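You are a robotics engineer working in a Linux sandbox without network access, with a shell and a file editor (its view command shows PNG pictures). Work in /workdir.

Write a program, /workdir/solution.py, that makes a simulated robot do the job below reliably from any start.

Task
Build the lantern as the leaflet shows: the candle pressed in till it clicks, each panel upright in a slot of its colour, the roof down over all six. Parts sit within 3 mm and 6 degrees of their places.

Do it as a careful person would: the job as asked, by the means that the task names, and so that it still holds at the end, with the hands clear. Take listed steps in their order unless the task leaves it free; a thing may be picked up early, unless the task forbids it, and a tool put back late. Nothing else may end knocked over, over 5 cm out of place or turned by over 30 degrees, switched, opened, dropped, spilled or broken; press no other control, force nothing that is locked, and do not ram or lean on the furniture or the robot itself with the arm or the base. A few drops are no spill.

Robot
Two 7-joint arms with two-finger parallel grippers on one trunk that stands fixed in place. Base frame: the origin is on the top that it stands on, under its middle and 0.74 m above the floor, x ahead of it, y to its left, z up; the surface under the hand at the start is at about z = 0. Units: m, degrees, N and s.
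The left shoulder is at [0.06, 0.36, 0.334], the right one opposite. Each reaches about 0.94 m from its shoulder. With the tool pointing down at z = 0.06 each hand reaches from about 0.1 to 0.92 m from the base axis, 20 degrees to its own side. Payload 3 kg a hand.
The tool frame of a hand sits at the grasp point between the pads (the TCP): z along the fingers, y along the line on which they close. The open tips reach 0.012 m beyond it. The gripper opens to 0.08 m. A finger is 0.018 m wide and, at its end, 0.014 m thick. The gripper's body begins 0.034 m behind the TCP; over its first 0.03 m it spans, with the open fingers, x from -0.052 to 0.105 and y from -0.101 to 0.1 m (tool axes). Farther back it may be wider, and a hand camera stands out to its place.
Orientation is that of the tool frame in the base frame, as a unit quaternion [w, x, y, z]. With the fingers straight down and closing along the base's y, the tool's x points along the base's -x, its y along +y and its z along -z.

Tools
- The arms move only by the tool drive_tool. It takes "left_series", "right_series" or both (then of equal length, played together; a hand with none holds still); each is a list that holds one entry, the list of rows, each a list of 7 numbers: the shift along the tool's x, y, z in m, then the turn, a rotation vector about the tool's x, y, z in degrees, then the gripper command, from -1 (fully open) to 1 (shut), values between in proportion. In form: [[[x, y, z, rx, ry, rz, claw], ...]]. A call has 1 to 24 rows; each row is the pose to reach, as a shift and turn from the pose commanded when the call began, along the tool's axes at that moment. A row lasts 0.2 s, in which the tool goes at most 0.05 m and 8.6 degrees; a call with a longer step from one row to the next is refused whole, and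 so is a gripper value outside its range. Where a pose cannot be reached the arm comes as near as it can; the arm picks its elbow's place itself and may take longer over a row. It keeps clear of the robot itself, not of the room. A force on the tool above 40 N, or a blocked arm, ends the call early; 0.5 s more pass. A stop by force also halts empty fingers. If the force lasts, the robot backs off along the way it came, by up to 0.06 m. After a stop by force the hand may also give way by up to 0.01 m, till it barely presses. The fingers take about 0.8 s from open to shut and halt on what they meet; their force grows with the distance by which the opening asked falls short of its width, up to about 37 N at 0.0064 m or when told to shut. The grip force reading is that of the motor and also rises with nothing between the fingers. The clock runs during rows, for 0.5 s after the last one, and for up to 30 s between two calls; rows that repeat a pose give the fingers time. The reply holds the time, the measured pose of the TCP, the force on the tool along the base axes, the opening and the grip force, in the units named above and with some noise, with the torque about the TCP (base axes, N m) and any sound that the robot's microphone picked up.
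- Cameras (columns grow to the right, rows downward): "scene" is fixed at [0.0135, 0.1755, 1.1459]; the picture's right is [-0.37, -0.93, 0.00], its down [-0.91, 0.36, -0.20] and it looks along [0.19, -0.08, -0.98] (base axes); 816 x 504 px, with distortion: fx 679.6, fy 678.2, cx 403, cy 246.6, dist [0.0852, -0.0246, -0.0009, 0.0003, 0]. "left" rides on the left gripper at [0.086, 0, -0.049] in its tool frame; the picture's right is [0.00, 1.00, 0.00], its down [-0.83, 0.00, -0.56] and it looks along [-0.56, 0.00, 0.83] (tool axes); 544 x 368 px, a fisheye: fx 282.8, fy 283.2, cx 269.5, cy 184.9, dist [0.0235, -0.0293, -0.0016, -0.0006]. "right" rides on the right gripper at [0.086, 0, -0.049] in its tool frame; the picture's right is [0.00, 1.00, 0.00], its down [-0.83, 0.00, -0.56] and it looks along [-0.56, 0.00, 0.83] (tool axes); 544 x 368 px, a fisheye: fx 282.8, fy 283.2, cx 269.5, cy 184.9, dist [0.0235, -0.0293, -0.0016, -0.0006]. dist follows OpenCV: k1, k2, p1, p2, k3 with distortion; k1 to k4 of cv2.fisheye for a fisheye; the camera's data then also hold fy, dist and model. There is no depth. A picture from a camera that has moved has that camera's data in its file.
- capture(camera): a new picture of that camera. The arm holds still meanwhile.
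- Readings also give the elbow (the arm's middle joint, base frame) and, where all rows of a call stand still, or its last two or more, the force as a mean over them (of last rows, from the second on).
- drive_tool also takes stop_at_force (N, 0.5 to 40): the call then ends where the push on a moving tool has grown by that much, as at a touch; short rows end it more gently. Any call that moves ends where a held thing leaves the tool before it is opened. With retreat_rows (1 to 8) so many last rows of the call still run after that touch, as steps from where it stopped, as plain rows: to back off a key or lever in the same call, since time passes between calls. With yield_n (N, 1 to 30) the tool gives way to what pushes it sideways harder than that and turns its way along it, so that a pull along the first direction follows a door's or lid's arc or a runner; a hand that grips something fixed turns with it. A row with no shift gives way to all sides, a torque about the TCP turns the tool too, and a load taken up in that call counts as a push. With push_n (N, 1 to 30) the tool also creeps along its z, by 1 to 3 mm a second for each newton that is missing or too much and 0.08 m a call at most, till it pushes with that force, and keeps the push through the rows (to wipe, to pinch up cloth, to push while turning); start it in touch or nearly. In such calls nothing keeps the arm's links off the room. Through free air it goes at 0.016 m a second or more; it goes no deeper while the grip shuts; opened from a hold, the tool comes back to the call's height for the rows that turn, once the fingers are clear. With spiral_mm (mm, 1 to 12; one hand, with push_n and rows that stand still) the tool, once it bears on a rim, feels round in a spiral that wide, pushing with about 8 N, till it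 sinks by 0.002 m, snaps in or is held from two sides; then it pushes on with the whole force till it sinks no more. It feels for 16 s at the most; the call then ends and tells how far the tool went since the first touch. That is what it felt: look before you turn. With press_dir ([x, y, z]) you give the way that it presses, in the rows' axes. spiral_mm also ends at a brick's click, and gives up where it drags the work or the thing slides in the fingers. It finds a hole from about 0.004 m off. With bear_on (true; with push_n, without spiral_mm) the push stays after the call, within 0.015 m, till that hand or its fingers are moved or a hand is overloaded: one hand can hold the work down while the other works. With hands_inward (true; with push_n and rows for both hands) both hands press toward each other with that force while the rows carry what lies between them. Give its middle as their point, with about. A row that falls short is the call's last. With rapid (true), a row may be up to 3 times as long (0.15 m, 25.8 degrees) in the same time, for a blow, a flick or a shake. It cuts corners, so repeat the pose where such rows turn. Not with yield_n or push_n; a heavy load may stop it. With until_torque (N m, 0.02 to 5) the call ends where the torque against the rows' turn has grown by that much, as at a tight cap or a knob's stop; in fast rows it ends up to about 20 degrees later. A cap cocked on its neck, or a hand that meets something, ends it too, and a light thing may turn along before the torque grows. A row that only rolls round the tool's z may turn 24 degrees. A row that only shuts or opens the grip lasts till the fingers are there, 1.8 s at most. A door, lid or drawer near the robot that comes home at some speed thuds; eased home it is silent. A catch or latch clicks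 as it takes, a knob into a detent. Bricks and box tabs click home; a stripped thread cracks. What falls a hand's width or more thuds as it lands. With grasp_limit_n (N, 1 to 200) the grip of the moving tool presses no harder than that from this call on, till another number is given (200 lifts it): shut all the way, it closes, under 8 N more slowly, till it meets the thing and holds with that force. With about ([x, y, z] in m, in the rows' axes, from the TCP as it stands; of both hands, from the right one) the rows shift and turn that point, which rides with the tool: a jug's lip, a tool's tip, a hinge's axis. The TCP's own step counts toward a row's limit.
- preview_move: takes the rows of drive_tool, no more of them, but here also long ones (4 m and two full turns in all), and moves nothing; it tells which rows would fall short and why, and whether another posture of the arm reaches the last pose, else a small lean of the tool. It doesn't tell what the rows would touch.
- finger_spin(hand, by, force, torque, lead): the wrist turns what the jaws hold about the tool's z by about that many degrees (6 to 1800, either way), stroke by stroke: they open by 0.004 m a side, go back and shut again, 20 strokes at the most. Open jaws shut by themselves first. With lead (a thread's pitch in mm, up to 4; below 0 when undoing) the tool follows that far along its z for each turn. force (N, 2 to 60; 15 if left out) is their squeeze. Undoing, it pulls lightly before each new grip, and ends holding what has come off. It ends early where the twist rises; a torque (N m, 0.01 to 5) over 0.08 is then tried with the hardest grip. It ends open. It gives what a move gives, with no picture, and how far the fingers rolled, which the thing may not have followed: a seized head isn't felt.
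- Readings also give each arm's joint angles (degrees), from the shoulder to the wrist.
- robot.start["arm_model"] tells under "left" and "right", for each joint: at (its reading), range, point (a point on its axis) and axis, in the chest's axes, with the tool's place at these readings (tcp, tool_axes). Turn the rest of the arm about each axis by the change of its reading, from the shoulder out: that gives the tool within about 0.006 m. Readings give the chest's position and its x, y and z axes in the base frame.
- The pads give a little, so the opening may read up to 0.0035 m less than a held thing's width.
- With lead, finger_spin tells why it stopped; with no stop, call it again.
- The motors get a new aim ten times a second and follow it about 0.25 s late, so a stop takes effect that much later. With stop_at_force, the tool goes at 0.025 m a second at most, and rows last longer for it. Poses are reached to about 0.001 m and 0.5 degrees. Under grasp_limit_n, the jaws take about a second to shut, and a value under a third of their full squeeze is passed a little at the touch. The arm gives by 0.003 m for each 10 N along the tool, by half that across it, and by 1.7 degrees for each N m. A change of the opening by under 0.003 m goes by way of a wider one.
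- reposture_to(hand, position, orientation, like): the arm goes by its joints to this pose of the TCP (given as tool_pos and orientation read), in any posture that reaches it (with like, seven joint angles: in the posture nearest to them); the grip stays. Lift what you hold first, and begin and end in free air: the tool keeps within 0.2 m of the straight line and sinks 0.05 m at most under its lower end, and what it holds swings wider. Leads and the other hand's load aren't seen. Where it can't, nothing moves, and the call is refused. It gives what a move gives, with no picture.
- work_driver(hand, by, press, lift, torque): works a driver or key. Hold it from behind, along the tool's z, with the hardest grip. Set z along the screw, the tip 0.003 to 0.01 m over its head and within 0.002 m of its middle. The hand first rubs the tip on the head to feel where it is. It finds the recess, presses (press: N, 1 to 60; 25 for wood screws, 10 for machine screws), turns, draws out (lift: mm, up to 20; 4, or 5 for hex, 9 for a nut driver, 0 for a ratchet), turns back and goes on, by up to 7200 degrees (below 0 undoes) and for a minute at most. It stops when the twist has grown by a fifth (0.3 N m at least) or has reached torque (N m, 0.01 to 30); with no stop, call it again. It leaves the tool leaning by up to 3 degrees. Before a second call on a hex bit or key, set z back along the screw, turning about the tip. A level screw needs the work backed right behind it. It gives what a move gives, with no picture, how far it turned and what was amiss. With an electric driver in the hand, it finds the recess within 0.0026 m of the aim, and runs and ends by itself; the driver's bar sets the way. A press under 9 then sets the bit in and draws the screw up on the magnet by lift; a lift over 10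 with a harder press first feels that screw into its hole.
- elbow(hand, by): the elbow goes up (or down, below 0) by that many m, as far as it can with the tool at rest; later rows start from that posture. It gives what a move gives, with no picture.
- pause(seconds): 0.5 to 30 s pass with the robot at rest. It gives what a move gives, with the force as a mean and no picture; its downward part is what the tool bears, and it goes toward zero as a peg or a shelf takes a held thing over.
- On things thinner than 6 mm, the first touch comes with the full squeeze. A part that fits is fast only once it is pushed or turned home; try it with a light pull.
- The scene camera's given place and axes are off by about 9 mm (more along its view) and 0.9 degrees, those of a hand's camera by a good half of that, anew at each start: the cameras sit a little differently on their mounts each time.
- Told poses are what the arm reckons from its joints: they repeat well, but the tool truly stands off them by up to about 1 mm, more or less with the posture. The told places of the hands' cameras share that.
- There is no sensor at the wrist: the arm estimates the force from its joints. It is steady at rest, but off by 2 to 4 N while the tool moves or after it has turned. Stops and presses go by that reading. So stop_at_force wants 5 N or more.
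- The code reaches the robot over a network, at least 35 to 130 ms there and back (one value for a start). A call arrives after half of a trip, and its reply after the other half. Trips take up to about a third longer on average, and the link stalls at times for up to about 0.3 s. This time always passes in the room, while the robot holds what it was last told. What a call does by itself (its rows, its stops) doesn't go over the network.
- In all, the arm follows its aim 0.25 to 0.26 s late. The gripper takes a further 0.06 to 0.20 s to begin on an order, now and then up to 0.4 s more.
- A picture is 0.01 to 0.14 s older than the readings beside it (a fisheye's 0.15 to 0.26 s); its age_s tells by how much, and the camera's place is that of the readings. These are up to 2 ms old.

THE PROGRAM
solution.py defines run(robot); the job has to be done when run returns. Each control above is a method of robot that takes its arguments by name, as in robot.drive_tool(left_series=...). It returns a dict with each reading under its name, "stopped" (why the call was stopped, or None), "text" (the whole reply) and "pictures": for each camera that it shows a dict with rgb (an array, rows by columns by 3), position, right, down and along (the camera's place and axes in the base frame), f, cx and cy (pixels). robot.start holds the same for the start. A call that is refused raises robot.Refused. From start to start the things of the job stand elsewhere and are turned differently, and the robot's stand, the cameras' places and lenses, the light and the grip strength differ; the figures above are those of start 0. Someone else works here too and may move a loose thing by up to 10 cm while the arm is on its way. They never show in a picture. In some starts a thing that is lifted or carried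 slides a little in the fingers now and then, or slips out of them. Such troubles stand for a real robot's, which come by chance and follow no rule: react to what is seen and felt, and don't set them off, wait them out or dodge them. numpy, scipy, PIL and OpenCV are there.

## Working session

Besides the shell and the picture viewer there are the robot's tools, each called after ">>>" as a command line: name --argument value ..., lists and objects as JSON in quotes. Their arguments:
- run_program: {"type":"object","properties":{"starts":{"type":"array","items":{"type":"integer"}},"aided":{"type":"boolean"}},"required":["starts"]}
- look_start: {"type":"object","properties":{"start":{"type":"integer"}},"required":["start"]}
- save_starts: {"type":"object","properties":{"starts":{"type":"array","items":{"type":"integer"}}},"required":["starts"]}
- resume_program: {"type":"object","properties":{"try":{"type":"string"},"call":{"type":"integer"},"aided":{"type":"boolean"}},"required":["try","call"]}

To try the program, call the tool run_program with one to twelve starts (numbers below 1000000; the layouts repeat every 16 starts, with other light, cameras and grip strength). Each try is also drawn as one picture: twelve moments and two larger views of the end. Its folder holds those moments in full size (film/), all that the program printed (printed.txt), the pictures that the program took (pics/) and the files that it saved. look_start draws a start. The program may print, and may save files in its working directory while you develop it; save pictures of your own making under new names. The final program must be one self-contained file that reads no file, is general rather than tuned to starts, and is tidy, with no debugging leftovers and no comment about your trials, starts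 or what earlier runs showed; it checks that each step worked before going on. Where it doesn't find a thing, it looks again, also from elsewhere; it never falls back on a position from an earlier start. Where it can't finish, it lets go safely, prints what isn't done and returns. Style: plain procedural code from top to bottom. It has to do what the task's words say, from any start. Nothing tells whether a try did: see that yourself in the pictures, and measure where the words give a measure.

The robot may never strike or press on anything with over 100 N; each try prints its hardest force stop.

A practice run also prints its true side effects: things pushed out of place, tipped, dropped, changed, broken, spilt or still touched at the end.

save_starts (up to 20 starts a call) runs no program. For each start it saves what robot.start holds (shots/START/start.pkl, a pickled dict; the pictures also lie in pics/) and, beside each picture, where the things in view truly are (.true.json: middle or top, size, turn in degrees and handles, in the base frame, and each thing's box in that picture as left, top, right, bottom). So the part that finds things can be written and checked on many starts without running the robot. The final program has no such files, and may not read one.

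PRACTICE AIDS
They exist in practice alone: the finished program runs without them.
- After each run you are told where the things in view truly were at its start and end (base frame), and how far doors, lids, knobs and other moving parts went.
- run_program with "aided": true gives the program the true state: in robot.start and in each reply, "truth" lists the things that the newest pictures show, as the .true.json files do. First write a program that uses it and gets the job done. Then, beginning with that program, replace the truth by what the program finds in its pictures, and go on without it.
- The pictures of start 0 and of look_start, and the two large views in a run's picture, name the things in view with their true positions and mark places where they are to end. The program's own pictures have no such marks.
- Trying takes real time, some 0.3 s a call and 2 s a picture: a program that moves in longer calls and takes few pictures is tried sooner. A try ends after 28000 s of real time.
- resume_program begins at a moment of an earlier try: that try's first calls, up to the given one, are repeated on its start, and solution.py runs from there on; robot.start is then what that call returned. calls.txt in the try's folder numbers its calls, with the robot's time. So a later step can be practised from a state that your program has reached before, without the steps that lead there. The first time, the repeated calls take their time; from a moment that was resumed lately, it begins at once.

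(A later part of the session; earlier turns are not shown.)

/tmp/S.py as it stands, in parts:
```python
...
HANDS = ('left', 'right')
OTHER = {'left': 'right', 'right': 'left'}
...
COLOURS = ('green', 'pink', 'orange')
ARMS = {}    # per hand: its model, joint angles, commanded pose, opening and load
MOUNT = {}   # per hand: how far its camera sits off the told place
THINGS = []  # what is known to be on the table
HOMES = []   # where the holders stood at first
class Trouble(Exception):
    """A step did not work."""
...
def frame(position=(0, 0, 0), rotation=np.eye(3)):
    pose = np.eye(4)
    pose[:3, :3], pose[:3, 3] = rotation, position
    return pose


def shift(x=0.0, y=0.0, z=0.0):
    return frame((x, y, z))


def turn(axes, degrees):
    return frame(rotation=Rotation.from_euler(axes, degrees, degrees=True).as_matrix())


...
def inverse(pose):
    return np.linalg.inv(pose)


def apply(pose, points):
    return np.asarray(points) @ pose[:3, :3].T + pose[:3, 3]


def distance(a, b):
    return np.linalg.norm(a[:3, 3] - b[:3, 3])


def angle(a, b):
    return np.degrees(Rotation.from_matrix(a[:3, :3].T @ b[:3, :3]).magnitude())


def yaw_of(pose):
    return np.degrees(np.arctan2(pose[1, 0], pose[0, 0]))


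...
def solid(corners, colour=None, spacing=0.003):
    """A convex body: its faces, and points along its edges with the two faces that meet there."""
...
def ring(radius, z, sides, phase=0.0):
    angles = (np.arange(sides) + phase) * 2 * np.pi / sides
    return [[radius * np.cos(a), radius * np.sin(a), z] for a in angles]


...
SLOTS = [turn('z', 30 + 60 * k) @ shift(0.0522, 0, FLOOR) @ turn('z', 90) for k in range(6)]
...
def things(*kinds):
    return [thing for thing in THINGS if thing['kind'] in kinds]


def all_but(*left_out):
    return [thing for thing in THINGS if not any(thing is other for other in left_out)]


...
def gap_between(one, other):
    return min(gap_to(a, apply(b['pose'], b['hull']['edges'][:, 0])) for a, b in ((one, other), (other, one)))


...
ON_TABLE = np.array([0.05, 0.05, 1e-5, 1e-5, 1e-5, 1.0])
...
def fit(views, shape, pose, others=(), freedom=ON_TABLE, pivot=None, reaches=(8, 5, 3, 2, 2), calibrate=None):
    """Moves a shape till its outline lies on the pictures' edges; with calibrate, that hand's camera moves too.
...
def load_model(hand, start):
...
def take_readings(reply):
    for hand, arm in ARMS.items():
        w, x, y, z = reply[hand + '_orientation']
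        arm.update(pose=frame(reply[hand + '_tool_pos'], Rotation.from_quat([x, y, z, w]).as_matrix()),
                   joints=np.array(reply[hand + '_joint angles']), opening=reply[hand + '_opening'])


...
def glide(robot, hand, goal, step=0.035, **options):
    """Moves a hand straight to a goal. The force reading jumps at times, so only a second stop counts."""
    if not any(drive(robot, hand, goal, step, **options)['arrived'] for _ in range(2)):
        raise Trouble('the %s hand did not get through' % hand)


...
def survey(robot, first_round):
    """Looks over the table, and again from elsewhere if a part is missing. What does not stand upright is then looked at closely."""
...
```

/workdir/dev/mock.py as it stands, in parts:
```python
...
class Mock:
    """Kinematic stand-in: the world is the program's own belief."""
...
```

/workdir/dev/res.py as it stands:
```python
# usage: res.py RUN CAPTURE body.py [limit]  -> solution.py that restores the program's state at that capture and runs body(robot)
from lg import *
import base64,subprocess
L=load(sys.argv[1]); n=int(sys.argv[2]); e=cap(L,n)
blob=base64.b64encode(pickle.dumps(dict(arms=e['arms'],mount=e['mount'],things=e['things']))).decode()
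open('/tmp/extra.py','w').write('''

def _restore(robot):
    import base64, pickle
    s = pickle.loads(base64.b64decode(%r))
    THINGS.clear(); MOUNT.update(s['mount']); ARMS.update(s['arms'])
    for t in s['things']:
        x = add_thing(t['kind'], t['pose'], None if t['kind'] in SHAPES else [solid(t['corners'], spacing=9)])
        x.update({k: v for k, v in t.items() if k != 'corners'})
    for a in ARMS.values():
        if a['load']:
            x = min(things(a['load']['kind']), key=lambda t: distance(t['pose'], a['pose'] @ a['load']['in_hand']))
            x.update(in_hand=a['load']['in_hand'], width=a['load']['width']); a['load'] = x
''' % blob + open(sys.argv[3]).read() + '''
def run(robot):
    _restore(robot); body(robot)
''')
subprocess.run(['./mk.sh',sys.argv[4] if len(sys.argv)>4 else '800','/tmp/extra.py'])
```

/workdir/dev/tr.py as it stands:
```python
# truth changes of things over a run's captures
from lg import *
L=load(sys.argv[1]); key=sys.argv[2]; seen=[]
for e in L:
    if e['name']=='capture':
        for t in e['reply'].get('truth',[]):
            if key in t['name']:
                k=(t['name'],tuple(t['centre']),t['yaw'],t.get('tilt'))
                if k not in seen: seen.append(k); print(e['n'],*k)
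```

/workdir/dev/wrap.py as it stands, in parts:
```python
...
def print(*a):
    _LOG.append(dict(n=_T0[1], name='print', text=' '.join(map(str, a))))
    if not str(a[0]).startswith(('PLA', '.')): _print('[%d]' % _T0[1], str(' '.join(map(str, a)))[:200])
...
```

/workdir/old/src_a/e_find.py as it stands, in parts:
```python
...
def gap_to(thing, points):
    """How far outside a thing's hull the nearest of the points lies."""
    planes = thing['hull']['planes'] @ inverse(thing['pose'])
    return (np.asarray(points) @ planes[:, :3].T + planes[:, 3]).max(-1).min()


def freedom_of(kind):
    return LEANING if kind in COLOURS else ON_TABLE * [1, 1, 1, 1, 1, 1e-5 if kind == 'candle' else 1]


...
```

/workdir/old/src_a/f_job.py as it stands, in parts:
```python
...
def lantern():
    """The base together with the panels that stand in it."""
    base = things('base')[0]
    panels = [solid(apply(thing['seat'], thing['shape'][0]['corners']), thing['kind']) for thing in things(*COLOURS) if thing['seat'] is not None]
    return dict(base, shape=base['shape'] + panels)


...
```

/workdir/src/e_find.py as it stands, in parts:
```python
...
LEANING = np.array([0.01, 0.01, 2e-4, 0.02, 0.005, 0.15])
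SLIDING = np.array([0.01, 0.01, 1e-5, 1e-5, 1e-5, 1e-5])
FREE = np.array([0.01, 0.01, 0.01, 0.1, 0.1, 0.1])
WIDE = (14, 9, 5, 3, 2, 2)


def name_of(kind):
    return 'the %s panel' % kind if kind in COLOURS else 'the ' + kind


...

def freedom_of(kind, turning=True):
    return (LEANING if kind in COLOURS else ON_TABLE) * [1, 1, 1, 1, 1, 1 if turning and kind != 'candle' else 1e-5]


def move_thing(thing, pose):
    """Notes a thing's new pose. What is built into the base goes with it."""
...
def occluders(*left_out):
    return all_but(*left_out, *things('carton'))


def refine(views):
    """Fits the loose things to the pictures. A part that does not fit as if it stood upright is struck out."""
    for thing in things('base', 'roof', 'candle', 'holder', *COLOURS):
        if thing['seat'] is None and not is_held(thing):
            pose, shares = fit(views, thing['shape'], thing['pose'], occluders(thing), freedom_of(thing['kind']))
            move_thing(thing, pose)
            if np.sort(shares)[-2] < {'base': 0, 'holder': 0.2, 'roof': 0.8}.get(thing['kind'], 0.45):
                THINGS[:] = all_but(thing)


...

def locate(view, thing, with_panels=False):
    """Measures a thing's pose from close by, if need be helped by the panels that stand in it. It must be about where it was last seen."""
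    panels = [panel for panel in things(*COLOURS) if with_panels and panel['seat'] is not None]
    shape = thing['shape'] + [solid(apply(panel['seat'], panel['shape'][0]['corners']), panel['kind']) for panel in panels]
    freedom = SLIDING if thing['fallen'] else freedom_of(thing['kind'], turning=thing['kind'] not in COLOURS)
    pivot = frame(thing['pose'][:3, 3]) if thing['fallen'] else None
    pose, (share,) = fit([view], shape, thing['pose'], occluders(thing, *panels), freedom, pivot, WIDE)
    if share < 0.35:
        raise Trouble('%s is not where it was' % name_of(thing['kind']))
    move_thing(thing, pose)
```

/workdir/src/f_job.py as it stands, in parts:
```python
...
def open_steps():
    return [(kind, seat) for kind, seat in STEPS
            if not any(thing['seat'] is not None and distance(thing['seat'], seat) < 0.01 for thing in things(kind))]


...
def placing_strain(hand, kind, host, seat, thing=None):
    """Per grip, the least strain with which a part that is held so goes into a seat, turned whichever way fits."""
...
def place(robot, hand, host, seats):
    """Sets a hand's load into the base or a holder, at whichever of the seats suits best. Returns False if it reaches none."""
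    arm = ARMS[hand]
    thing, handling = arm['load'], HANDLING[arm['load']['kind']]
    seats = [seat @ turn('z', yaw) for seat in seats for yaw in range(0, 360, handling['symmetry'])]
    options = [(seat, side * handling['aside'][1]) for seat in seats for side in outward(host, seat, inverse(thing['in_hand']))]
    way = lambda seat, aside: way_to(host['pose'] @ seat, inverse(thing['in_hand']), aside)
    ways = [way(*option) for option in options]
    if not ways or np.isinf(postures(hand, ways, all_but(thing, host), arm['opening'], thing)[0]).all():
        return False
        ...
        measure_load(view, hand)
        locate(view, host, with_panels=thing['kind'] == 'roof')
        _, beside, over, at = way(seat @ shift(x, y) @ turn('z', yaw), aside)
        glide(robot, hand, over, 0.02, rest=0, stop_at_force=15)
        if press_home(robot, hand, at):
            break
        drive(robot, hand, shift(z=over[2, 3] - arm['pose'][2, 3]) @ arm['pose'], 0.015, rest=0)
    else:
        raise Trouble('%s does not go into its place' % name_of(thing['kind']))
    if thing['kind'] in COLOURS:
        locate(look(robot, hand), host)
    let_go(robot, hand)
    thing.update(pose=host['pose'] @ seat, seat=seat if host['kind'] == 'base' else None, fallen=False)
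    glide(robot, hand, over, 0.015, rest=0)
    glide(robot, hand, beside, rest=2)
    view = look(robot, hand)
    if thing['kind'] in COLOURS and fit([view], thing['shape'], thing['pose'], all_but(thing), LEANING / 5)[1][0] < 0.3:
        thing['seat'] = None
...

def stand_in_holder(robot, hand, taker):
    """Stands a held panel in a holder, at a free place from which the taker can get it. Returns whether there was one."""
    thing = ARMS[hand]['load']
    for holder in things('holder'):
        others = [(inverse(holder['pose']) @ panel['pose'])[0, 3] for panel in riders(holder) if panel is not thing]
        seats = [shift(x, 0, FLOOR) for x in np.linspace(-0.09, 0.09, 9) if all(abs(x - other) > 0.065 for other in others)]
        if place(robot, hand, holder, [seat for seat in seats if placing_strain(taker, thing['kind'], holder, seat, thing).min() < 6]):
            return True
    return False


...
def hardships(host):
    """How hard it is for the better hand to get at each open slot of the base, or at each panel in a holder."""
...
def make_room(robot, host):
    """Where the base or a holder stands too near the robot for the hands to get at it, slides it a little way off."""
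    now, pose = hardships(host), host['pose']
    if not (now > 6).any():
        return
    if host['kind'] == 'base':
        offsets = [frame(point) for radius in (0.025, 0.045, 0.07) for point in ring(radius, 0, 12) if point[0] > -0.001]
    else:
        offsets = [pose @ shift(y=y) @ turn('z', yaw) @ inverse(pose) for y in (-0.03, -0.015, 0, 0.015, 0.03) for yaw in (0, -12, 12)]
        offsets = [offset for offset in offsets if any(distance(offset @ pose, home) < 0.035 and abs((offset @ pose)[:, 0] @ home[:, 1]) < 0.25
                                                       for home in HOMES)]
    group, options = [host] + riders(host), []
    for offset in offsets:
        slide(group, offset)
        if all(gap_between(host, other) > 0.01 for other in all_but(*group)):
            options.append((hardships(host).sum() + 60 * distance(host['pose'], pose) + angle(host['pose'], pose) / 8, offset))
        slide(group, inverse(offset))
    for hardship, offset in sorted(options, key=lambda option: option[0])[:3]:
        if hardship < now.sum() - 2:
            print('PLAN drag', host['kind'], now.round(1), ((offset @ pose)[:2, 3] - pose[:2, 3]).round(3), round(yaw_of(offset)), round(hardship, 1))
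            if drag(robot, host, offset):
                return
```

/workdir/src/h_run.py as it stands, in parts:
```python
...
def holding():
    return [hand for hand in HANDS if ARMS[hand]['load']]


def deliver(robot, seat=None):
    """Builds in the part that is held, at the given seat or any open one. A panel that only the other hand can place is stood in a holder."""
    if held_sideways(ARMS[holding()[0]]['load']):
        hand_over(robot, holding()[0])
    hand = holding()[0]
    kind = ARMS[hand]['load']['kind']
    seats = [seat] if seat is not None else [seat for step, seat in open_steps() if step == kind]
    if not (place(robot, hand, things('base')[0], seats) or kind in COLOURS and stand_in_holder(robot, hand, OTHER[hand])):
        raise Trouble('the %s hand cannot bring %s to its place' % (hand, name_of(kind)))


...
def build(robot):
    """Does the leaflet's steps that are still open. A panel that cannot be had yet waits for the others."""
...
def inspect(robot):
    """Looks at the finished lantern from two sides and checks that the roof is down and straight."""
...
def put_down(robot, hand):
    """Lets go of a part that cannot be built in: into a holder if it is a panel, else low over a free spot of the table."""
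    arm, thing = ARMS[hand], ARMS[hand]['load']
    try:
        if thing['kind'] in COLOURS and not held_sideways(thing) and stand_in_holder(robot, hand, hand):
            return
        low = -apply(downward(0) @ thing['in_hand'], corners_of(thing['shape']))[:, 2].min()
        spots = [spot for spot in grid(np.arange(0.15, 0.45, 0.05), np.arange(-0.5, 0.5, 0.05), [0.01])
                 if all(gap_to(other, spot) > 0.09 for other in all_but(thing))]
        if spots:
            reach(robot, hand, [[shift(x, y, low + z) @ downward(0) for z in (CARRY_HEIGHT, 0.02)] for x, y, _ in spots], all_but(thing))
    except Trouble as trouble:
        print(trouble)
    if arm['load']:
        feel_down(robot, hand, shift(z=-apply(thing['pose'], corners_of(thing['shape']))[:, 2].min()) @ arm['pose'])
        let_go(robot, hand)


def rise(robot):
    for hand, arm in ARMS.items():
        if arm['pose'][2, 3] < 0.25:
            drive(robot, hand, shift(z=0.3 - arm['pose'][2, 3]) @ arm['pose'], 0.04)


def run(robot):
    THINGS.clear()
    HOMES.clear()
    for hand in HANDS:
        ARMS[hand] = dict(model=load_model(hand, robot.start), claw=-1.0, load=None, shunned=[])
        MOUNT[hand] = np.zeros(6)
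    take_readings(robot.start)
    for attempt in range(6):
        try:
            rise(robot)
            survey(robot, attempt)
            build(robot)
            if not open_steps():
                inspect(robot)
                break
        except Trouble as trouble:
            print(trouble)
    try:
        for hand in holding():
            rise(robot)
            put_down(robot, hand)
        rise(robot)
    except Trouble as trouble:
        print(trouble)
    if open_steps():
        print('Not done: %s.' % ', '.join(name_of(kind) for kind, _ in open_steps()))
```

```bash
cd /workdir; python - <<'E'
p='src/e_find.py'; s=open(p).read()
a=s.index("def locate(")
s=s[:a]+'''def locate(view, thing, with_panels=False):
    """Measures a thing's pose from close by, if need be helped by the panels that stand in it. It must be about where it was last seen."""
    panels = [panel for panel in things(*COLOURS) if with_panels and panel['seat'] is not None]
    shape = thing['shape'] + [solid(apply(panel['seat'], panel['shape'][0]['corners']), panel['kind']) for panel in panels]
    upright = frame(thing['pose'][:3, 3]) @ turn('z', yaw_of(thing['pose']))
    freedom, pivot = (SLIDING, upright) if thing['fallen'] else (freedom_of(thing['kind']), None)
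    offsets = [shift(y=y) @ turn('z', yaw) for y in (0, -0.006, 0.006) for yaw in (0, -5, 5)] + [shift(0.007), shift(-0.007)]
    fits = [fit([view], shape, upright @ offset @ inverse(upright) @ thing['pose'], occluders(thing, *panels), freedom, pivot, WIDE)
            for offset in offsets[::1 if thing['kind'] != 'candle' else 3]]
    pose, (share,) = fits[np.argmax([share + 0.04 * (k == 0) for k, (_, (share,)) in enumerate(fits)])]
    if share < 0.35:
        raise Trouble('%s is not where it was' % name_of(thing['kind']))
    move_thing(thing, pose)
'''
s=s.replace('''def freedom_of(kind, turning=True):
    return (LEANING if kind in COLOURS else ON_TABLE) * [1, 1, 1, 1, 1, 1 if turning and kind != 'candle' else 1e-5]''','''def freedom_of(kind):
    return LEANING if kind in COLOURS else SLIDING if kind == 'candle' else ON_TABLE''')
s=s.replace('''    """Fits the loose things to the pictures. A part that does not fit as if it stood upright is struck out."""''','''    """Fits the loose things to the pictures. A part that does not fit as if it stood upright is struck out, and so is a panel stuck in the base."""''')
s=s.replace('''            if np.sort(shares)[-2] < {'base': 0, 'holder': 0.2, 'roof': 0.8}.get(thing['kind'], 0.45):
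''','''            stuck = thing['kind'] in COLOURS and gap_to(things('base')[0], pose[:3, 3]) < 0.01
            if stuck or np.sort(shares)[-2] < {'base': 0, 'holder': 0.2, 'roof': 0.8}.get(thing['kind'], 0.45):
''')
open(p,'w').write(s)
E
grep -n "SLIDING\|freedom_of" src/*.py
```

```text
src/e_find.py:11:SLIDING = np.array([0.01, 0.01, 1e-5, 1e-5, 1e-5, 1e-5])
src/e_find.py:45:def freedom_of(kind):
src/e_find.py:46:    return LEANING if kind in COLOURS else SLIDING if kind == 'candle' else ON_TABLE
src/e_find.py:97:            pose, shares = fit(views, thing['shape'], thing['pose'], occluders(thing), freedom_of(thing['kind']))
src/e_find.py:178:    freedom, pivot = (SLIDING, upright) if thing['fallen'] else (freedom_of(thing['kind']), None)
```

```bash
cd /workdir; python - <<'E'
p='src/e_find.py'; s=open(p).read()
a=s.index("    offsets = [shift(y=y)"); b=s.index("    if share < 0.35:")
s=s[:a]+'''    fits = [fit([view], shape, upright @ offset @ inverse(upright) @ thing['pose'], occluders(thing, *panels), freedom, pivot, WIDE)
            for offset in FIRST_OFFSETS]
    pose, (share,) = max(fits, key=lambda result: result[1][0] + 0.04 * (result is fits[0]))
'''+s[b:]
s=s.replace("WIDE = (14, 9, 5, 3, 2, 2)\n","WIDE = (14, 9, 5, 3, 2, 2)\nFIRST_OFFSETS = [shift(y=y) @ turn('z', yaw) for y in (0, -0.006, 0.006) for yaw in (0, -5, 5)] + [shift(-0.007), shift(0.007)]\n")
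open(p,'w').write(s)

p='src/f_job.py'; s=open(p).read()
s=s.replace('''"""Sets a hand's load into the base or a holder, at whichever of the seats suits best. Returns False if it reaches none."""''','''"""Sets a hand's load into the base or a holder, at whichever of the seats suits best. Returns whether it went in."""''')
s=s.replace('''        raise Trouble('%s does not go into its place' % name_of(thing['kind']))
''','''        glide(robot, hand, way(seat, aside)[0])
        return False
''')
s=s.replace('''def stand_in_holder(robot, hand, taker):
    """Stands a held panel in a holder, at a free place from which the taker can get it. Returns whether there was one."""
    thing = ARMS[hand]['load']
''','''def stand_in_holder(robot, hand, slots):
    """Stands a held panel in a holder, where the hand that best reaches one of the slots can take it anew. Returns whether it could."""
    thing = ARMS[hand]['load']
    taker = min(HANDS, key=lambda taker: min(placing_strain(taker, thing['kind'], things('base')[0], slot, thing).min() for slot in slots))
''')
s=s.replace("for radius in (0.025, 0.045, 0.07)","for radius in (0.025, 0.046, 0.07)")
s=s.replace("options.append((hardships(host).sum() + 60 * distance(host['pose'], pose) + angle(host['pose'], pose) / 8, offset))","options.append((hardships(host).sum() + 1800 * distance(host['pose'], pose) ** 2 + angle(host['pose'], pose) / 8, offset))")
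open(p,'w').write(s)

p='src/h_run.py'; s=open(p).read()
s=s.replace('''A panel that only the other hand can place is stood in a holder."""''','''A panel that needs another grip is stood in a holder."""''')
s=s.replace("stand_in_holder(robot, hand, OTHER[hand])","stand_in_holder(robot, hand, seats)")
s=s.replace("stand_in_holder(robot, hand, hand)","stand_in_holder(robot, hand, SLOTS)")
open(p,'w').write(s)
E
cd dev; cat > h1.py <<'E'
from mock import *
S=build()
for n in map(int,sys.argv[1:]):
    m=Mock(S,n)
    base=S.things('base')[0]; now=S.hardships(base); pose=base['pose']; print(n,now.round(1))
    for radius in (0.025,0.046,0.07):
        res=[]
        for p in S.ring(radius,0,12):
            if p[0]<-0.001: continue
            base['pose']=S.frame(p)@pose
            ok=all(S.gap_between(base,o)>0.01 for o in S.all_but(base,*S.things('candle')))
            if ok: res.append((S.hardships(base).sum(),np.round(p[:2],3),S.hardships(base).round(1)))
        print('   ',radius,*min(res,key=lambda r:r[0]))
E
python h1.py 4 8 9 15
```

```text
4 [ 1.  20.   2.7  0.3  0.4  0.4]
    0.025 6.100927868199817 [0.022 0.012] [0.5 2.3 2.4 0.3 0.3 0.3]
    0.046 2.842692436762527 [0.046 0.   ] [0.5 0.7 0.7 0.3 0.3 0.3]
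    0.07 1.882803920754886 [ 0.061 -0.035] [0.3 0.5 0.3 0.3 0.2 0.3]
8 [20.  20.   3.1  0.2  0.2  0.4]
    0.025 23.701040277056304 [ 0.022 -0.013] [20.   2.1  0.8  0.2  0.3  0.4]
    0.046 23.239753546558237 [0.046 0.   ] [20.   2.2  0.3  0.2  0.3  0.4]
    0.07 5.02732659939905 [0.035 0.061] [1.  3.  0.3 0.1 0.2 0.3]
9 [ 3.2  0.5  0.2  0.4 20.  20. ]
    0.025 26.01523709958406 [0.025 0.   ] [ 2.7  0.2  0.2  0.4 20.   2.5]
    0.046 23.686226283731468 [0.046 0.   ] [ 1.3  0.2  0.2  0.4 20.   1.7]
    0.07 5.708294049337989 [0.061 0.035] [0.3 0.2 0.2 0.3 2.6 2.1]
15 [ 0.2  0.2  0.1  0.3  0.3 20. ]
    0.025 2.7614063495162684 [0.025 0.   ] [0.2 0.1 0.1 0.3 0.3 1.7]
    0.046 1.112085947359899 [0.04  0.023] [0.2 0.1 0.1 0.3 0.3 0.1]
    0.07 1.021740459321584 [0.035 0.061] [0.2 0.2 0.1 0.2 0.2 0.1]
```

```bash
cd /workdir; python - <<'E'
p='src/h_run.py'; s=open(p).read()
a=s.index("def run(robot):")
s=s[:a]+'''def work(robot):
    """Builds and checks the lantern. After any trouble it looks the table over again and goes on from what it finds."""
    for attempt in range(8):
        try:
            rise(robot)
            survey(robot, attempt)
            build(robot)
            if not open_steps():
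                inspect(robot)
                return
        except Trouble as trouble:
            print(trouble)


def run(robot):
    THINGS.clear()
    HOMES.clear()
    for hand in HANDS:
        ARMS[hand] = dict(model=load_model(hand, robot.start), claw=-1.0, load=None, shunned=[])
        MOUNT[hand] = np.zeros(6)
    take_readings(robot.start)
    work(robot)
    try:
        for hand in holding():
            rise(robot)
            put_down(robot, hand)
        rise(robot)
    except Trouble as trouble:
        print(trouble)
    if open_steps():
        print('Not done: %s.' % ', '.join(name_of(kind) for kind, _ in open_steps()))
'''
open(p,'w').write(s)
E
cd dev; OMP_NUM_THREADS=1 python mock.py 5 8 | cut -c1-400; cat > /tmp/body.py <<'E'
def body(robot):
    for p in things('pink'):
        if p['seat'] is not None and p['pose'][0,3] < 0.27: p['seat'] = None
    work(robot)
E
python res.py 022_start101 244 /tmp/body.py 2000
```

```text
5 built 8 calls 203 pics 46 clock 329 cpu 38 l3.7 {holder [ 2.3 20.   5.6] [ 0.028 -0.011] 12 5.6} l0.9 l0.7 r3.8 r2.2 l1.5 l0.8 l1.8 []
8 built 8 calls 193 pics 46 clock 317 cpu 52 l0.6 {base [20.  20.   3.1  0.2  0.3  0.4] [0.061 0.035] 0 13.8} l1.7 l3.0 r1.7 r1.5 l1.1 l3.6 r2.9 []
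1543 /workdir/solution.py
```

>>> resume_program --try "022_start101" --call 244 --aided true

```text
start 101: the program ran to its end; ended at 982 s after 299 calls; force stops 0; side effects: none; picture: runs/023_start101/film.png
truly, at the start (base frame, m): lantern base middle [0.295, -0.192, 0.012], turned -87.0 degrees; pink panel middle [0.109, 0.056, 0.064], turned -111.0 degrees; green panel middle [0.39, 0.179, 0.064], turned -105.0 degrees; pink panel middle [0.368, 0.095, 0.064], turned -105.0 degrees; orange panel middle [0.347, 0.012, 0.064], turned -105.0 degrees; green panel middle [0.14, 0.137, 0.064], turned -111.0 degrees; lantern roof middle [0.29, -0.431, 0.034], turned -180.0 degrees; battery candle middle [0.083, -0.162, 0.02], turned 39.0 degrees; candle carton middle [0.59, 0.335, 0.035], turned -84.0 degrees; leaflet middle [0.556, -0.207, 0.133], turned -87.0 degrees; panel holder middle [0.368, 0.095, 0.012], turned -105.0 degrees; lantern kit carton middle [0.58, -0.595, 0.075], turned -94.0 degrees
truly, at the end (base frame, m): lantern base middle [0.371, -0.171, 0.012], turned -87.0 degrees; pink panel middle [0.318, -0.174, 0.064], turned -87.0 degrees; orange panel middle [0.395, -0.124, 0.064], turned -26.0 degrees; green panel middle [0.399, -0.215, 0.064], turned -147.0 degrees; pink panel middle [0.423, -0.168, 0.064], turned -87.0 degrees; orange panel middle [0.347, -0.218, 0.064], turned 153.0 degrees; green panel middle [0.342, -0.127, 0.064], turned -147.0 degrees; lantern roof middle [0.37, -0.17, 0.147], turned 93.0 degrees; leaflet middle [0.556, -0.207, 0.133], turned -87.0 degrees; panel holder middle [0.367, 0.096, 0.012], turned -104.0 degrees; lantern kit carton middle [0.58, -0.595, 0.075], turned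 -94.0 degrees; gift card carton middle [0.59, -0.945, 0.055], turned -86.0 degrees; panel holder middle [0.169, 0.126, 0.012], turned -111.0 degrees; cardamom box middle [0.27, -1.115, 0.01], turned -96.0 degrees; saffron box middle [0.15, -1.095, 0.01], turned -82.0 degrees
[49] neither hand can get the pink panel
[75] neither hand can get the pink panel
[101] neither hand can get the pink panel
[126] neither hand can get the pink panel
[172] the pink panel is not where it was
[216] the pink panel is not where it was
calls 299 wall 462 began 12:55:38 built 8
```

```bash
cd /workdir/dev; python lg.py 023_start101 | grep -E ">>|pink|base" | cut -c1-190; python tr.py 023_start101 pink; python tr.py 023_start101 "lantern base"
```

```text
21    fit ['base'] [ 293.3 -193.5   -0. ] 93.2 d [-1.4  0.8 -0. ] [-0.   0.  -2.8] [0.66 0.65 0.72 0.75 0.66 0.79]
21    fit ['pink'] [ 236.8 -184.4    6. ] 93.9 d [3.6 1.2 0. ] [1.6 0.  3.9] [0.07 0.28 0.64 0.4  0.19 0.51]
21    >> PLAN fallen pink [ 0.239 -0.189  0.073] 0.27
27    fit ['pink'] [ 229.2 -201.    12.5] -86.7 d [ 0.5  0.6 -1.2] [1.2 0.5 1.1] [0.59 0.89 0.4 ]
27    >> PLAN examine pink [ 0.234 -0.19   0.069] [ 0.19 -0.1   0.98] 0.4 [0.59 0.89 0.4 ]
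27    >> PLAN green [0.169 0.123] right 3.7
40    >> .held green [ 0.0004  0.0005 -0.0003] 0.3025913302302307 0.9999999999999998
40    fit ['base'] [ 293.4 -192.6   -0. ] 92.7 d [ 0.9 -0.1 -0. ] [ 0.   0.  -0.6] [0.63]
40    fit ['base'] [ 293.4 -192.6   -0. ] 92.7 d [ 0.9  0.  -0. ] [0.  0.  4.4] [0.64]
40    fit ['base'] [ 293.4 -192.6   -0. ] 92.7 d [ 0.9 -0.2 -0. ] [ 0.   0.  -5.6] [0.63]
40    fit ['base'] [ 293.4 -192.6   -0. ] 92.7 d [ 0.9  5.9 -0. ] [ 0.   0.  -0.6] [0.64]
40    fit ['base'] [ 293.4 -192.6   -0. ] 92.7 d [ 0.4  6.  -0. ] [0.  0.  4.4] [0.63]
40    fit ['base'] [ 293.4 -192.6   -0. ] 92.7 d [ 1.4  5.8 -0. ] [ 0.   0.  -5.6] [0.63]
40    fit ['base'] [ 293.4 -192.6   -0. ] 92.7 d [ 0.9 -6.1 -0. ] [ 0.   0.  -0.6] [0.63]
40    fit ['base'] [ 293.4 -192.6   -0. ] 92.7 d [ 1.4 -6.  -0. ] [0.  0.  4.4] [0.63]
40    fit ['base'] [ 293.4 -192.6   -0. ] 92.7 d [ 0.4 -6.1 -0. ] [ 0.   0.  -5.6] [0.64]
40    fit ['base'] [ 293.4 -192.6   -0. ] 92.7 d [ 7.9 -0.1 -0. ] [ 0.   0.  -0.6] [0.63]
40    fit ['base'] [ 293.4 -192.6   -0. ] 92.7 d [-6.1 -0.1 -0. ] [ 0.   0.  -0.6] [0.63]
44    fit ['base'] [ 293.2 -192.8   -0. ] 92.7 d [-0.2  0.2  0. ] [0. 0. 0.] [0.7]
44    fit ['base'] [ 293.2 -192.8   -0. ] 92.6 d [-0.2  0.2  0. ] [0. 0. 5.] [0.69]
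44    fit ['base'] [ 293.2 -192.8   -0. ] 92.6 d [-0.1  0.2  0. ] [ 0.  0. -5.] [0.7]
44    fit ['base'] [ 293.2 -192.8   -0. ] 92.7 d [-0.2  6.2  0. ] [0. 0. 0.] [0.69]
44    fit ['base'] [ 293.2 -192.8   -0. ] 92.6 d [-0.7  6.2  0. ] [0. 0. 5.] [0.69]
44    fit ['base'] [ 293.2 -192.8   -0. ] 92.7 d [0.4 6.2 0. ] [ 0.  0. -5.] [0.71]
44    fit ['base'] [ 293.2 -192.8   -0. ] 92.6 d [-0.2 -5.8  0. ] [ 0.  0. -0.] [0.69]
44    fit ['base'] [ 293.2 -192.8   -0. ] 92.7 d [ 0.4 -5.8  0. ] [0. 0. 5.] [0.69]
44    fit ['base'] [ 293.2 -192.8   -0. ] 92.7 d [-0.7 -5.8  0. ] [ 0.  0. -5.] [0.71]
44    fit ['base'] [ 293.2 -192.8   -0. ] 92.6 d [6.8 0.2 0. ] [ 0.  0. -0.] [0.7]
44    fit ['base'] [ 293.2 -192.8   -0. ] 92.6 d [-7.2  0.2  0. ] [ 0.  0. -0.] [0.7]
49    >> neither hand can get the pink panel
69    fit ['base'] [ 293.4 -193.3   -0. ] 93.4 d [-1.2  0.7 -0. ] [-0.  -0.  -2.6] [0.   0.43 0.67 0.71 0.48 0.71]
69    fit ['pink'] [ 238.9 -195.5    6. ] 91.4 d [2.5 1.1 0. ] [1.  0.  1.4] [0.   0.3  0.81 0.43 0.3  0.85]
69    >> PLAN fallen pink [ 0.259 -0.242  0.134] 0.15
75    fit ['pink'] [ 214.7 -169.     3.1] -139.1 d [ 3.9 -4.1 -2.5] [-0.1 -1.6  0.4] [0.05 0.04 0.31]
75    >> PLAN examine pink [ 0.218 -0.182  0.059] [-0.11 -0.2   0.97] 0.23 [0.05 0.04 0.31]
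75    >> neither hand can get the pink panel
95    fit ['base'] [ 293.6 -193.1    0. ] 93.2 d [-3.   0.7  0. ] [ 0.   0.  -2.8] [0.7  0.67 0.7  0.76 0.58 0.76]
95    fit ['pink'] [ 239.4 -195.8    6. ] 92.6 d [ 0.2  0.6 -0. ] [ 0.7 -0.   2.6] [0.   0.24 0.71 0.28 0.45 0.74]
95    >> PLAN fallen pink [ 0.237 -0.193  0.07 ] 0.24
101    fit ['pink'] [ 240.5 -196.5    6.2] -86.9 d [ 5.   8.  -2.1] [ 4.7 -2.5  1.1] [0.85 0.65 0.78]
101    >> PLAN examine pink [ 0.241 -0.196  0.064] [ 0. -0.  1.] 0.37 [0.85 0.65 0.78]
101    >> neither hand can get the pink panel
120    fit ['base'] [ 293.6 -196.     0. ] 93.2 d [-2.   0.6  0. ] [ 0.   0.  -2.8] [0.   0.68 0.65 0.63 0.32 0.49]
120    fit ['pink'] [ 239.2 -195.4    6. ] 91.3 d [ 2.6  0.8 -0. ] [ 0.8 -0.   1.3] [0.   0.29 0.76 0.41 0.42 0.84]
120    >> PLAN fallen pink [ 0.258 -0.199  0.099] 0.15
126    fit ['pink'] [ 232.  -189.2    4.7] 83.6 d [-4.5  2.1 -0.7] [2.7 1.9 5.3] [0.49 0.34 0.47]
126    >> PLAN examine pink [ 0.235 -0.196  0.062] [0.11 0.06 0.99] 0.25 [0.49 0.34 0.47]
126    >> neither hand can get the pink panel
146    fit ['base'] [ 294.  -194.9    0. ] 93.1 d [-0.9  0.   0. ] [ 0.  -0.  -2.9] [0.61 0.68 0.74 0.72 0.58 0.66]
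146    fit ['pink'] [ 240.3 -195.9    6.1] 92.7 d [ 2.1 -0.3  0.1] [ 0.4 -0.   2.7] [0.   0.27 0.71 0.24 0.49 0.78]
146    >> PLAN fallen pink [ 0.237 -0.19   0.069] 0.23
152    fit ['pink'] [ 240.4 -197.1    6.1] 92.7 d [ 2.9 -9.  -2.7] [-5.3 -2.7 -0.4] [0.8  0.54 0.88]
152    >> PLAN examine pink [ 0.241 -0.196  0.064] [-0.01  0.01  1.  ] 0.4 [0.8  0.54 0.88]
152    >> PLAN drag base [20] [0.046 0.   ] 0 4.6
159    fit ['base'] [ 292.3 -193.6    0. ] 93.0 d [1.3 1.6 0. ] [ 0.  -0.  -0.1] [0.7]
159    fit ['base'] [ 292.3 -193.6    0. ] 93.0 d [1.2 1.7 0. ] [ 0.  -0.   4.9] [0.71]
159    fit ['base'] [ 292.4 -193.6    0. ] 93.0 d [1.4 1.5 0. ] [ 0.  -0.  -5.1] [0.69]
159    fit ['base'] [ 292.3 -193.6    0. ] 93.0 d [1.3 7.6 0. ] [ 0.  -0.  -0.1] [0.71]
159    fit ['base'] [ 292.3 -193.6    0. ] 93.0 d [0.6 7.7 0. ] [ 0.  -0.   4.9] [0.71]
159    fit ['base'] [ 292.4 -193.6    0. ] 93.0 d [2.  7.5 0. ] [ 0.  -0.  -5.1] [0.71]
159    fit ['base'] [ 292.4 -193.6    0. ] 93.0 d [ 1.3 -4.4  0. ] [ 0.  -0.  -0.1] [0.7]
159    fit ['base'] [ 292.3 -193.6    0. ] 93.0 d [ 1.7 -4.2  0. ] [ 0.  -0.   4.9] [0.71]
159    fit ['base'] [ 292.3 -193.6    0. ] 93.0 d [ 0.9 -4.5  0. ] [ 0.  -0.  -5.1] [0.71]
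159    fit ['base'] [ 292.3 -193.6    0. ] 93.0 d [8.3 1.6 0. ] [ 0.  -0.  -0.1] [0.71]
159    fit ['base'] [ 292.3 -193.6    0. ] 93.0 d [-5.7  1.6  0. ] [ 0.  -0.  -0.1] [0.7]
166    fit ['base'] [ 333.8 -193.     0. ] 93.2 d [0.9 4.5 0. ] [ 0.  -0.   0.2] [0.49]
166    fit ['base'] [ 333.8 -193.     0. ] 93.2 d [0.5 4.6 0. ] [ 0.  -0.   5.2] [0.49]
166    fit ['base'] [ 333.8 -193.     0. ] 93.2 d [1.3 4.4 0. ] [ 0.  -0.  -4.8] [0.49]
166    fit ['base'] [ 333.8 -193.     0. ] 93.3 d [ 0.9 10.5  0. ] [ 0.  -0.   0.3] [0.5]
166    fit ['base'] [ 333.8 -192.9    0. ] 93.2 d [ 0.  10.5  0. ] [ 0.  -0.   5.2] [0.49]
166    fit ['base'] [ 333.8 -193.     0. ] 93.2 d [ 1.8 10.4  0. ] [ 0.  -0.  -4.8] [0.5]
166    fit ['base'] [ 333.8 -192.9    0. ] 93.2 d [ 0.9 -1.5  0. ] [ 0.  -0.   0.2] [0.49]
166    fit ['base'] [ 333.8 -193.     0. ] 93.2 d [ 1.  -1.4  0. ] [ 0.  -0.   5.3] [0.51]
166    fit ['base'] [ 333.8 -192.9    0. ] 93.2 d [ 0.8 -1.6  0. ] [ 0.  -0.  -4.8] [0.49]
166    fit ['base'] [ 333.8 -193.     0. ] 93.2 d [7.9 4.5 0. ] [ 0.  -0.   0.2] [0.49]
166    fit ['base'] [ 333.8 -193.     0. ] 93.2 d [-6.1  4.5  0. ] [ 0.  -0.   0.2] [0.49]
167    >> PLAN pick pink 0.2 left [0.    0.    0.101] 0.0035
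172    fit ['pink'] [ 240.4 -197.1    6.1] 92.7 d [ 0.  0. -0.] [0. 0. 0.] [0.]
172    fit ['pink'] [ 240.4 -197.1    6.1] 87.7 d [0. 0. 0.] [-0. -0.  0.] [0.]
172    fit ['pink'] [ 240.4 -197.1    6.1] 97.7 d [0. 0. 0.] [ 0. -0. -0.] [0.]
172    fit ['pink'] [ 246.4 -196.8    6.1] 92.7 d [-0.  0.  0.] [0. 0. 0.] [0.]
172    fit ['pink'] [ 246.4 -196.8    6.1] 87.7 d [0. 0. 0.] [-0. -0.  0.] [0.]
172    fit ['pink'] [ 246.4 -196.8    6.1] 97.7 d [0. 0. 0.] [ 0. -0. -0.] [0.]
172    fit ['pink'] [ 234.4 -197.4    6.1] 92.7 d [0. 0. 0.] [0. 0. 0.] [0.]
172    fit ['pink'] [ 234.4 -197.4    6.1] 87.7 d [0. 0. 0.] [-0. -0.  0.] [0.]
172    fit ['pink'] [ 234.4 -197.4    6.1] 97.7 d [0. 0. 0.] [ 0. -0. -0.] [0.]
172    fit ['pink'] [ 240.7 -204.1    6.1] 92.7 d [ 0. -0.  0.] [0. 0. 0.] [0.]
172    fit ['pink'] [ 240.1 -190.1    6.1] 92.7 d [ 0. -0. -0.] [0. 0. 0.] [0.]
172    >> the pink panel is not where it was
190    fit ['base'] [ 333.9 -193.5   -0. ] 93.0 d [-1.5  0.3 -0. ] [-0. -0. -3.] [0.   0.5  0.72 0.66 0.53 0.68]
190    fit ['pink'] [ 280.6 -195.7    6. ] 93.1 d [ 0.3 -0.6  0. ] [0.6 0.  3.1] [0.   0.38 0.76 0.52 0.37 0.54]
190    >> PLAN fallen pink [ 0.274 -0.188  0.067] 0.15
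196    fit ['pink'] [ 282.5 -195.8    6.3] 93.1 d [-2.3  1.2  1.3] [2.1 0.8 1.3] [0.64 0.78 0.76]
196    >> PLAN examine pink [ 0.282 -0.196  0.064] [-0. -0.  1.] 0.49 [0.64 0.78 0.76]
196    >> PLAN drag base [20] [0.046 0.   ] 0 4.8
196    >> PLAN drag base [20] [0.04  0.023] 0 6.0
203    fit ['base'] [ 334.3 -193.3    0. ] 93.2 d [ 0.2 -0.4  0. ] [0.  0.  0.2] [0.82]
203    fit ['base'] [ 334.3 -193.3    0. ] 93.2 d [ 0.2 -0.4  0. ] [ 0.  -0.   5.2] [0.83]
203    fit ['base'] [ 334.3 -193.3    0. ] 93.2 d [ 0.1 -0.5  0. ] [ 0.  -0.  -4.8] [0.82]
203    fit ['base'] [ 334.3 -193.3    0. ] 93.2 d [0.2 5.6 0. ] [0.  0.  0.2] [0.82]
203    fit ['base'] [ 334.3 -193.3    0. ] 93.2 d [-0.3  5.6  0. ] [ 0.  -0.   5.2] [0.82]
203    fit ['base'] [ 334.3 -193.3    0. ] 93.2 d [0.7 5.5 0. ] [ 0.   0.  -4.8] [0.82]
203    fit ['base'] [ 334.3 -193.3    0. ] 93.2 d [ 0.2 -6.4  0. ] [ 0.  -0.   0.2] [0.82]
203    fit ['base'] [ 334.3 -193.3    0. ] 93.2 d [ 0.7 -6.4  0. ] [ 0.  -0.   5.2] [0.82]
203    fit ['base'] [ 334.3 -193.3    0. ] 93.2 d [-0.4 -6.4  0. ] [ 0.   0.  -4.8] [0.82]
203    fit ['base'] [ 334.3 -193.3    0. ] 93.2 d [ 7.2 -0.4  0. ] [0.  0.  0.2] [0.82]
203    fit ['base'] [ 334.3 -193.3    0. ] 93.2 d [-6.8 -0.4  0. ] [0.  0.  0.2] [0.82]
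210    fit ['base'] [ 371.  -171.6    0. ] 93.1 d [-1.2  3.3  0. ] [ 0.  -0.  -0.1] [0.75]
210    fit ['base'] [ 371.  -171.5    0. ] 93.1 d [-1.3  3.2  0. ] [ 0.  -0.   4.9] [0.74]
210    fit ['base'] [ 371.  -171.6    0. ] 93.0 d [-0.9  3.3  0. ] [ 0.  -0.  -5.2] [0.74]
210    fit ['base'] [ 377.7 -170.1    0. ] 99.8 d [-0.   2.4  0. ] [ 0.  -0.   6.6] [0.21]
210    fit ['base'] [ 371.  -171.6    0. ] 93.0 d [-1.9  9.1  0. ] [ 0.  -0.   4.8] [0.75]
210    fit ['base'] [ 371.  -171.6    0. ] 93.1 d [-0.3  9.3  0. ] [ 0.  -0.  -5.1] [0.75]
210    fit ['base'] [ 371.  -171.5    0. ] 93.0 d [-1.1 -2.7  0. ] [ 0.  -0.  -0.2] [0.74]
210    fit ['base'] [ 371.  -171.5    0. ] 93.0 d [-0.8 -2.8  0. ] [ 0.  -0.   4.8] [0.74]
210    fit ['base'] [ 371.  -171.5    0. ] 93.1 d [-1.3 -2.6  0. ] [ 0.  -0.  -5.2] [0.74]
210    fit ['base'] [ 371.  -171.6    0. ] 93.1 d [5.9 3.3 0. ] [ 0.  -0.  -0.1] [0.74]
210    fit ['base'] [ 371.  -171.5    0. ] 93.1 d [-8.1  3.3  0. ] [ 0.  -0.  -0.1] [0.74]
211    >> PLAN pick pink 2.1 left [0.    0.    0.101] 0.0035
216    fit ['pink'] [ 282.5 -195.8    6.3] 93.1 d [ 0. -0.  0.] [0. 0. 0.] [0.]
216    fit ['pink'] [ 282.5 -195.8    6.3] 88.1 d [0. 0. 0.] [-0.  0.  0.] [0.]
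216    fit ['pink'] [ 282.5 -195.8    6.3] 98.1 d [ 0. -0.  0.] [-0. -0. -0.] [0.]
216    fit ['pink'] [ 288.5 -195.4    6.3] 93.1 d [ 0. -0.  0.] [0. 0. 0.] [0.]
216    fit ['pink'] [ 288.5 -195.4    6.3] 88.1 d [0. 0. 0.] [-0.  0.  0.] [0.]
216    fit ['pink'] [ 288.5 -195.4    6.3] 98.1 d [ 0. -0.  0.] [-0. -0. -0.] [0.]
216    fit ['pink'] [ 276.5 -196.1    6.3] 93.1 d [0. 0. 0.] [0. 0. 0.] [0.]
216    fit ['pink'] [ 276.5 -196.1    6.3] 88.1 d [0. 0. 0.] [-0.  0.  0.] [0.]
216    fit ['pink'] [ 276.5 -196.1    6.3] 98.1 d [0. 0. 0.] [-0. -0. -0.] [0.]
216    fit ['pink'] [ 282.9 -202.7    6.3] 93.1 d [ 0. -0.  0.] [0. 0. 0.] [0.]
216    fit ['pink'] [ 282.1 -188.8    6.3] 93.1 d [ 0. -0.  0.] [0. 0. 0.] [0.]
216    >> the pink panel is not where it was
237    fit ['base'] [ 371.4 -171.5    0. ] 92.8 d [-1.5  0.7  0. ] [-0.   0.  -3.2] [0.75 0.53 0.64 0.76 0.41 0.76]
237    fit ['pink'] [ 308.1 -172.6    6. ] 93.5 d [-0.6  7.9  0. ] [ 5.3 -0.1  3.5] [0.47 0.72 0.64 0.72 0.9  0.75]
237    >> PLAN fallen pink [ 0.32  -0.177  0.066] 0.23
244    fit ['pink'] [ 318.9 -174.     6. ] -86.5 d [ 2.2  5.5 -4.1] [ 3.3 -1.2 -0.1] [0.76 0.78 0.7 ]
244    >> PLAN examine pink [ 0.319 -0.174  0.064] [ 0. -0.  1.] 0.46 [0.76 0.78 0.7 ]
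244    >> PLAN pick pink 0.8 left [0.    0.    0.101] 0.0035
252    fit ['pink'] [ 318.7 -175.8    6. ] -86.5 d [ 1.8 -0.3 -0. ] [-0. -0. -0.] [0.62]
252    fit ['pink'] [ 320.3 -175.7    6. ] -91.5 d [ 1.7  1.4 -0. ] [0. 0. 0.] [0.38]
252    fit ['pink'] [ 320.  -169.9    6. ] -81.5 d [-4.   1.7  0. ] [-0. -0. -0.] [0.49]
252    fit ['pink'] [ 307.1 -115.     6. ] -86.5 d [-59.7  -2.2   0.2] [ 0. -0. -0.] [0.11]
252    fit ['pink'] [ 312.9 -174.4    6. ] -91.5 d [0. 0. 0.] [ 0. -0.  0.] [0.]
252    fit ['pink'] [ 310.6 -155.1    6. ] -81.5 d [-19.5   0.6   0.1] [-0. -0.  0.] [0.24]
252    fit ['pink'] [ 318.7 -175.8    6. ] -86.5 d [ 1.8 -6.3 -0. ] [-0. -0. -0.] [0.62]
252    fit ['pink'] [ 322.5 -172.4    6. ] -91.5 d [-1.2 -2.4 -0. ] [0. 0. 0.] [0.34]
252    fit ['pink'] [ 316.2 -145.8    6. ] -81.5 d [-28.8  -4.5   0.1] [ 0. -0. -0.] [0.19]
252    fit ['pink'] [ 318.7 -175.8    6. ] -86.5 d [ 8.7 -0.3 -0. ] [-0.  0. -0.] [0.62]
252    fit ['pink'] [ 318.7 -175.8    6. ] -86.5 d [-5.2 -0.3  0. ] [-0. -0. -0.] [0.62]
260    fit ['pink'] [ 290.3 -175.4   50.4] -87.4 d [ 0.  -0.7  0. ] [-0.2  0.   0. ] [0.65]
260    >> .held pink [-0.0014 -0.0007  0.0006] 0.8255550540243074 0.9999999999999998
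260    fit ['base'] [ 369.8 -170.5    0. ] 93.5 d [1.1 1.5 0. ] [ 0.  -0.   0.7] [0.78]
260    fit ['base'] [ 369.8 -170.5    0. ] 93.5 d [1.  1.6 0. ] [ 0.  -0.   5.7] [0.78]
260    fit ['base'] [ 369.8 -170.5    0. ] 93.5 d [1.3 1.4 0. ] [-0.  -0.  -4.3] [0.8]
260    fit ['base'] [ 369.8 -170.5    0. ] 93.5 d [1.1 7.5 0. ] [ 0.  -0.   0.7] [0.78]
260    fit ['base'] [ 369.8 -170.5    0. ] 93.5 d [0.5 7.6 0. ] [ 0.  -0.   5.7] [0.78]
260    fit ['base'] [ 369.8 -170.5    0. ] 93.5 d [1.7 7.4 0. ] [ 0.  -0.  -4.3] [0.78]
260    fit ['base'] [ 369.8 -170.5    0. ] 93.5 d [ 1.1 -4.5  0. ] [ 0.  -0.   0.7] [0.78]
260    fit ['base'] [ 369.8 -170.5    0. ] 93.5 d [ 1.5 -4.3  0. ] [ 0.  -0.   5.7] [0.78]
260    fit ['base'] [ 369.8 -170.5    0. ] 93.5 d [ 0.7 -4.5  0. ] [-0.  -0.  -4.3] [0.78]
260    fit ['base'] [ 369.8 -170.5    0. ] 93.5 d [8.1 1.5 0. ] [-0.  -0.   0.7] [0.79]
260    fit ['base'] [ 369.8 -170.5    0. ] 93.5 d [-5.9  1.5  0. ] [ 0.  -0.   0.7] [0.79]
264    fit ['base'] [ 370.1 -170.4    0. ] 93.8 d [ 0.1 -0.3  0. ] [ 0.  -0.   0.2] [0.76]
264    fit ['base'] [ 370.1 -170.4    0. ] 93.8 d [ 0.2 -0.3  0. ] [ 0.  -0.   5.2] [0.75]
264    fit ['base'] [ 370.1 -170.4    0. ] 93.8 d [ 0.1 -0.3  0. ] [ 0.  -0.  -4.8] [0.77]
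264    fit ['base'] [ 370.1 -170.4    0. ] 93.8 d [0.1 5.7 0. ] [ 0.  -0.   0.2] [0.76]
264    fit ['base'] [ 370.1 -170.4    0. ] 93.8 d [-0.4  5.7  0. ] [ 0.  -0.   5.2] [0.75]
264    fit ['base'] [ 370.1 -170.4    0. ] 93.8 d [0.6 5.7 0. ] [ 0.  -0.  -4.8] [0.76]
264    fit ['base'] [ 370.1 -170.4    0. ] 93.8 d [ 0.1 -6.3  0. ] [ 0.  -0.   0.2] [0.76]
264    fit ['base'] [ 370.1 -170.4    0. ] 93.8 d [ 0.7 -6.3  0. ] [ 0.  -0.   5.2] [0.76]
264    fit ['base'] [ 370.1 -170.4    0. ] 93.8 d [-0.4 -6.3  0. ] [ 0.  -0.  -4.8] [0.76]
264    fit ['base'] [ 370.1 -170.4    0. ] 93.8 d [ 7.1 -0.3  0. ] [ 0.  -0.   0.2] [0.75]
264    fit ['base'] [ 370.1 -170.4    0. ] 93.8 d [-6.9 -0.3  0. ] [ 0.  -0.   0.2] [0.76]
268    fit ['pink'] [ 318.2 -175.2    6. ] -86.9 d [1.4 0.  0. ] [-0.1 -0.  -0.7] [0.8]
269    >> PLAN roof [ 0.29  -0.432] left 2.2
284    >> .held roof [0.0005 0.0006 0.0004] 0.6979264592277532 0.7894736842105263
284    fit ['base'] [ 369.2 -169.7    0. ] 93.4 d [0.7 0.9 0. ] [-0.   0.  -0.3] [0.68]
284    fit ['base'] [ 369.2 -169.7    0. ] 93.4 d [0.6 1.  0. ] [-0.   0.   4.7] [0.68]
284    fit ['base'] [ 369.2 -169.7    0. ] 93.4 d [0.8 0.8 0. ] [-0.   0.  -5.3] [0.68]
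284    fit ['base'] [ 369.2 -169.7    0. ] 93.4 d [0.7 6.9 0. ] [-0.   0.  -0.3] [0.68]
284    fit ['base'] [ 369.2 -169.7    0. ] 93.5 d [0.1 6.9 0. ] [-0.   0.   4.7] [0.68]
284    fit ['base'] [ 369.2 -169.7    0. ] 93.4 d [1.3 6.8 0. ] [-0.   0.  -5.3] [0.68]
284    fit ['base'] [ 369.2 -169.7    0. ] 93.4 d [ 0.7 -5.1  0. ] [-0.   0.  -0.3] [0.68]
284    fit ['base'] [ 369.2 -169.7    0. ] 93.4 d [ 1.2 -5.   0. ] [-0.   0.   4.7] [0.68]
284    fit ['base'] [ 369.2 -169.7    0. ] 93.4 d [ 0.3 -5.1  0. ] [-0.   0.  -5.3] [0.68]
284    fit ['base'] [ 369.2 -169.7    0. ] 93.5 d [7.7 0.9 0. ] [-0.   0.  -0.3] [0.68]
284    fit ['base'] [ 369.2 -169.7    0. ] 93.4 d [-6.3  0.9  0. ] [-0.   0.  -0.3] [0.68]
299    fit ['base'] [ 368.9 -171.2    0. ] 94.6 d [-1.5  0.4 -0. ] [ 0.  -0.   1.2] [0.56 0.33]
299    >> PLACED roof [-0.0016 -0.0009  0.0001] 1.3 [0.64 0.74]
5 pink panel (0.241, -0.188, 0.069) -87.0 9
5 pink panel (0.346, -0.19, 0.064) -87.0 0
44 pink panel (0.241, -0.196, 0.064) -87.0 0
166 pink panel (0.282, -0.195, 0.064) -87.0 0
166 pink panel (0.387, -0.191, 0.064) -87.0 0
210 pink panel (0.319, -0.174, 0.064) -87.0 0
210 pink panel (0.424, -0.169, 0.064) -87.0 0
260 pink panel (0.291, -0.174, 0.108) -87.0 0
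260 pink panel (0.424, -0.168, 0.064) -87.0 0
264 pink panel (0.319, -0.173, 0.064) -86.0 1
268 pink panel (0.319, -0.173, 0.064) -87.0 0
291 pink panel (0.318, -0.174, 0.064) -87.0 0
291 pink panel (0.423, -0.168, 0.064) -87.0 0
5 lantern base (0.294, -0.193, 0.012) -87.0 0
166 lantern base (0.335, -0.193, 0.012) -87.0 0
210 lantern base (0.372, -0.171, 0.012) -87.0 0
260 lantern base (0.371, -0.171, 0.012) -87.0 0
```

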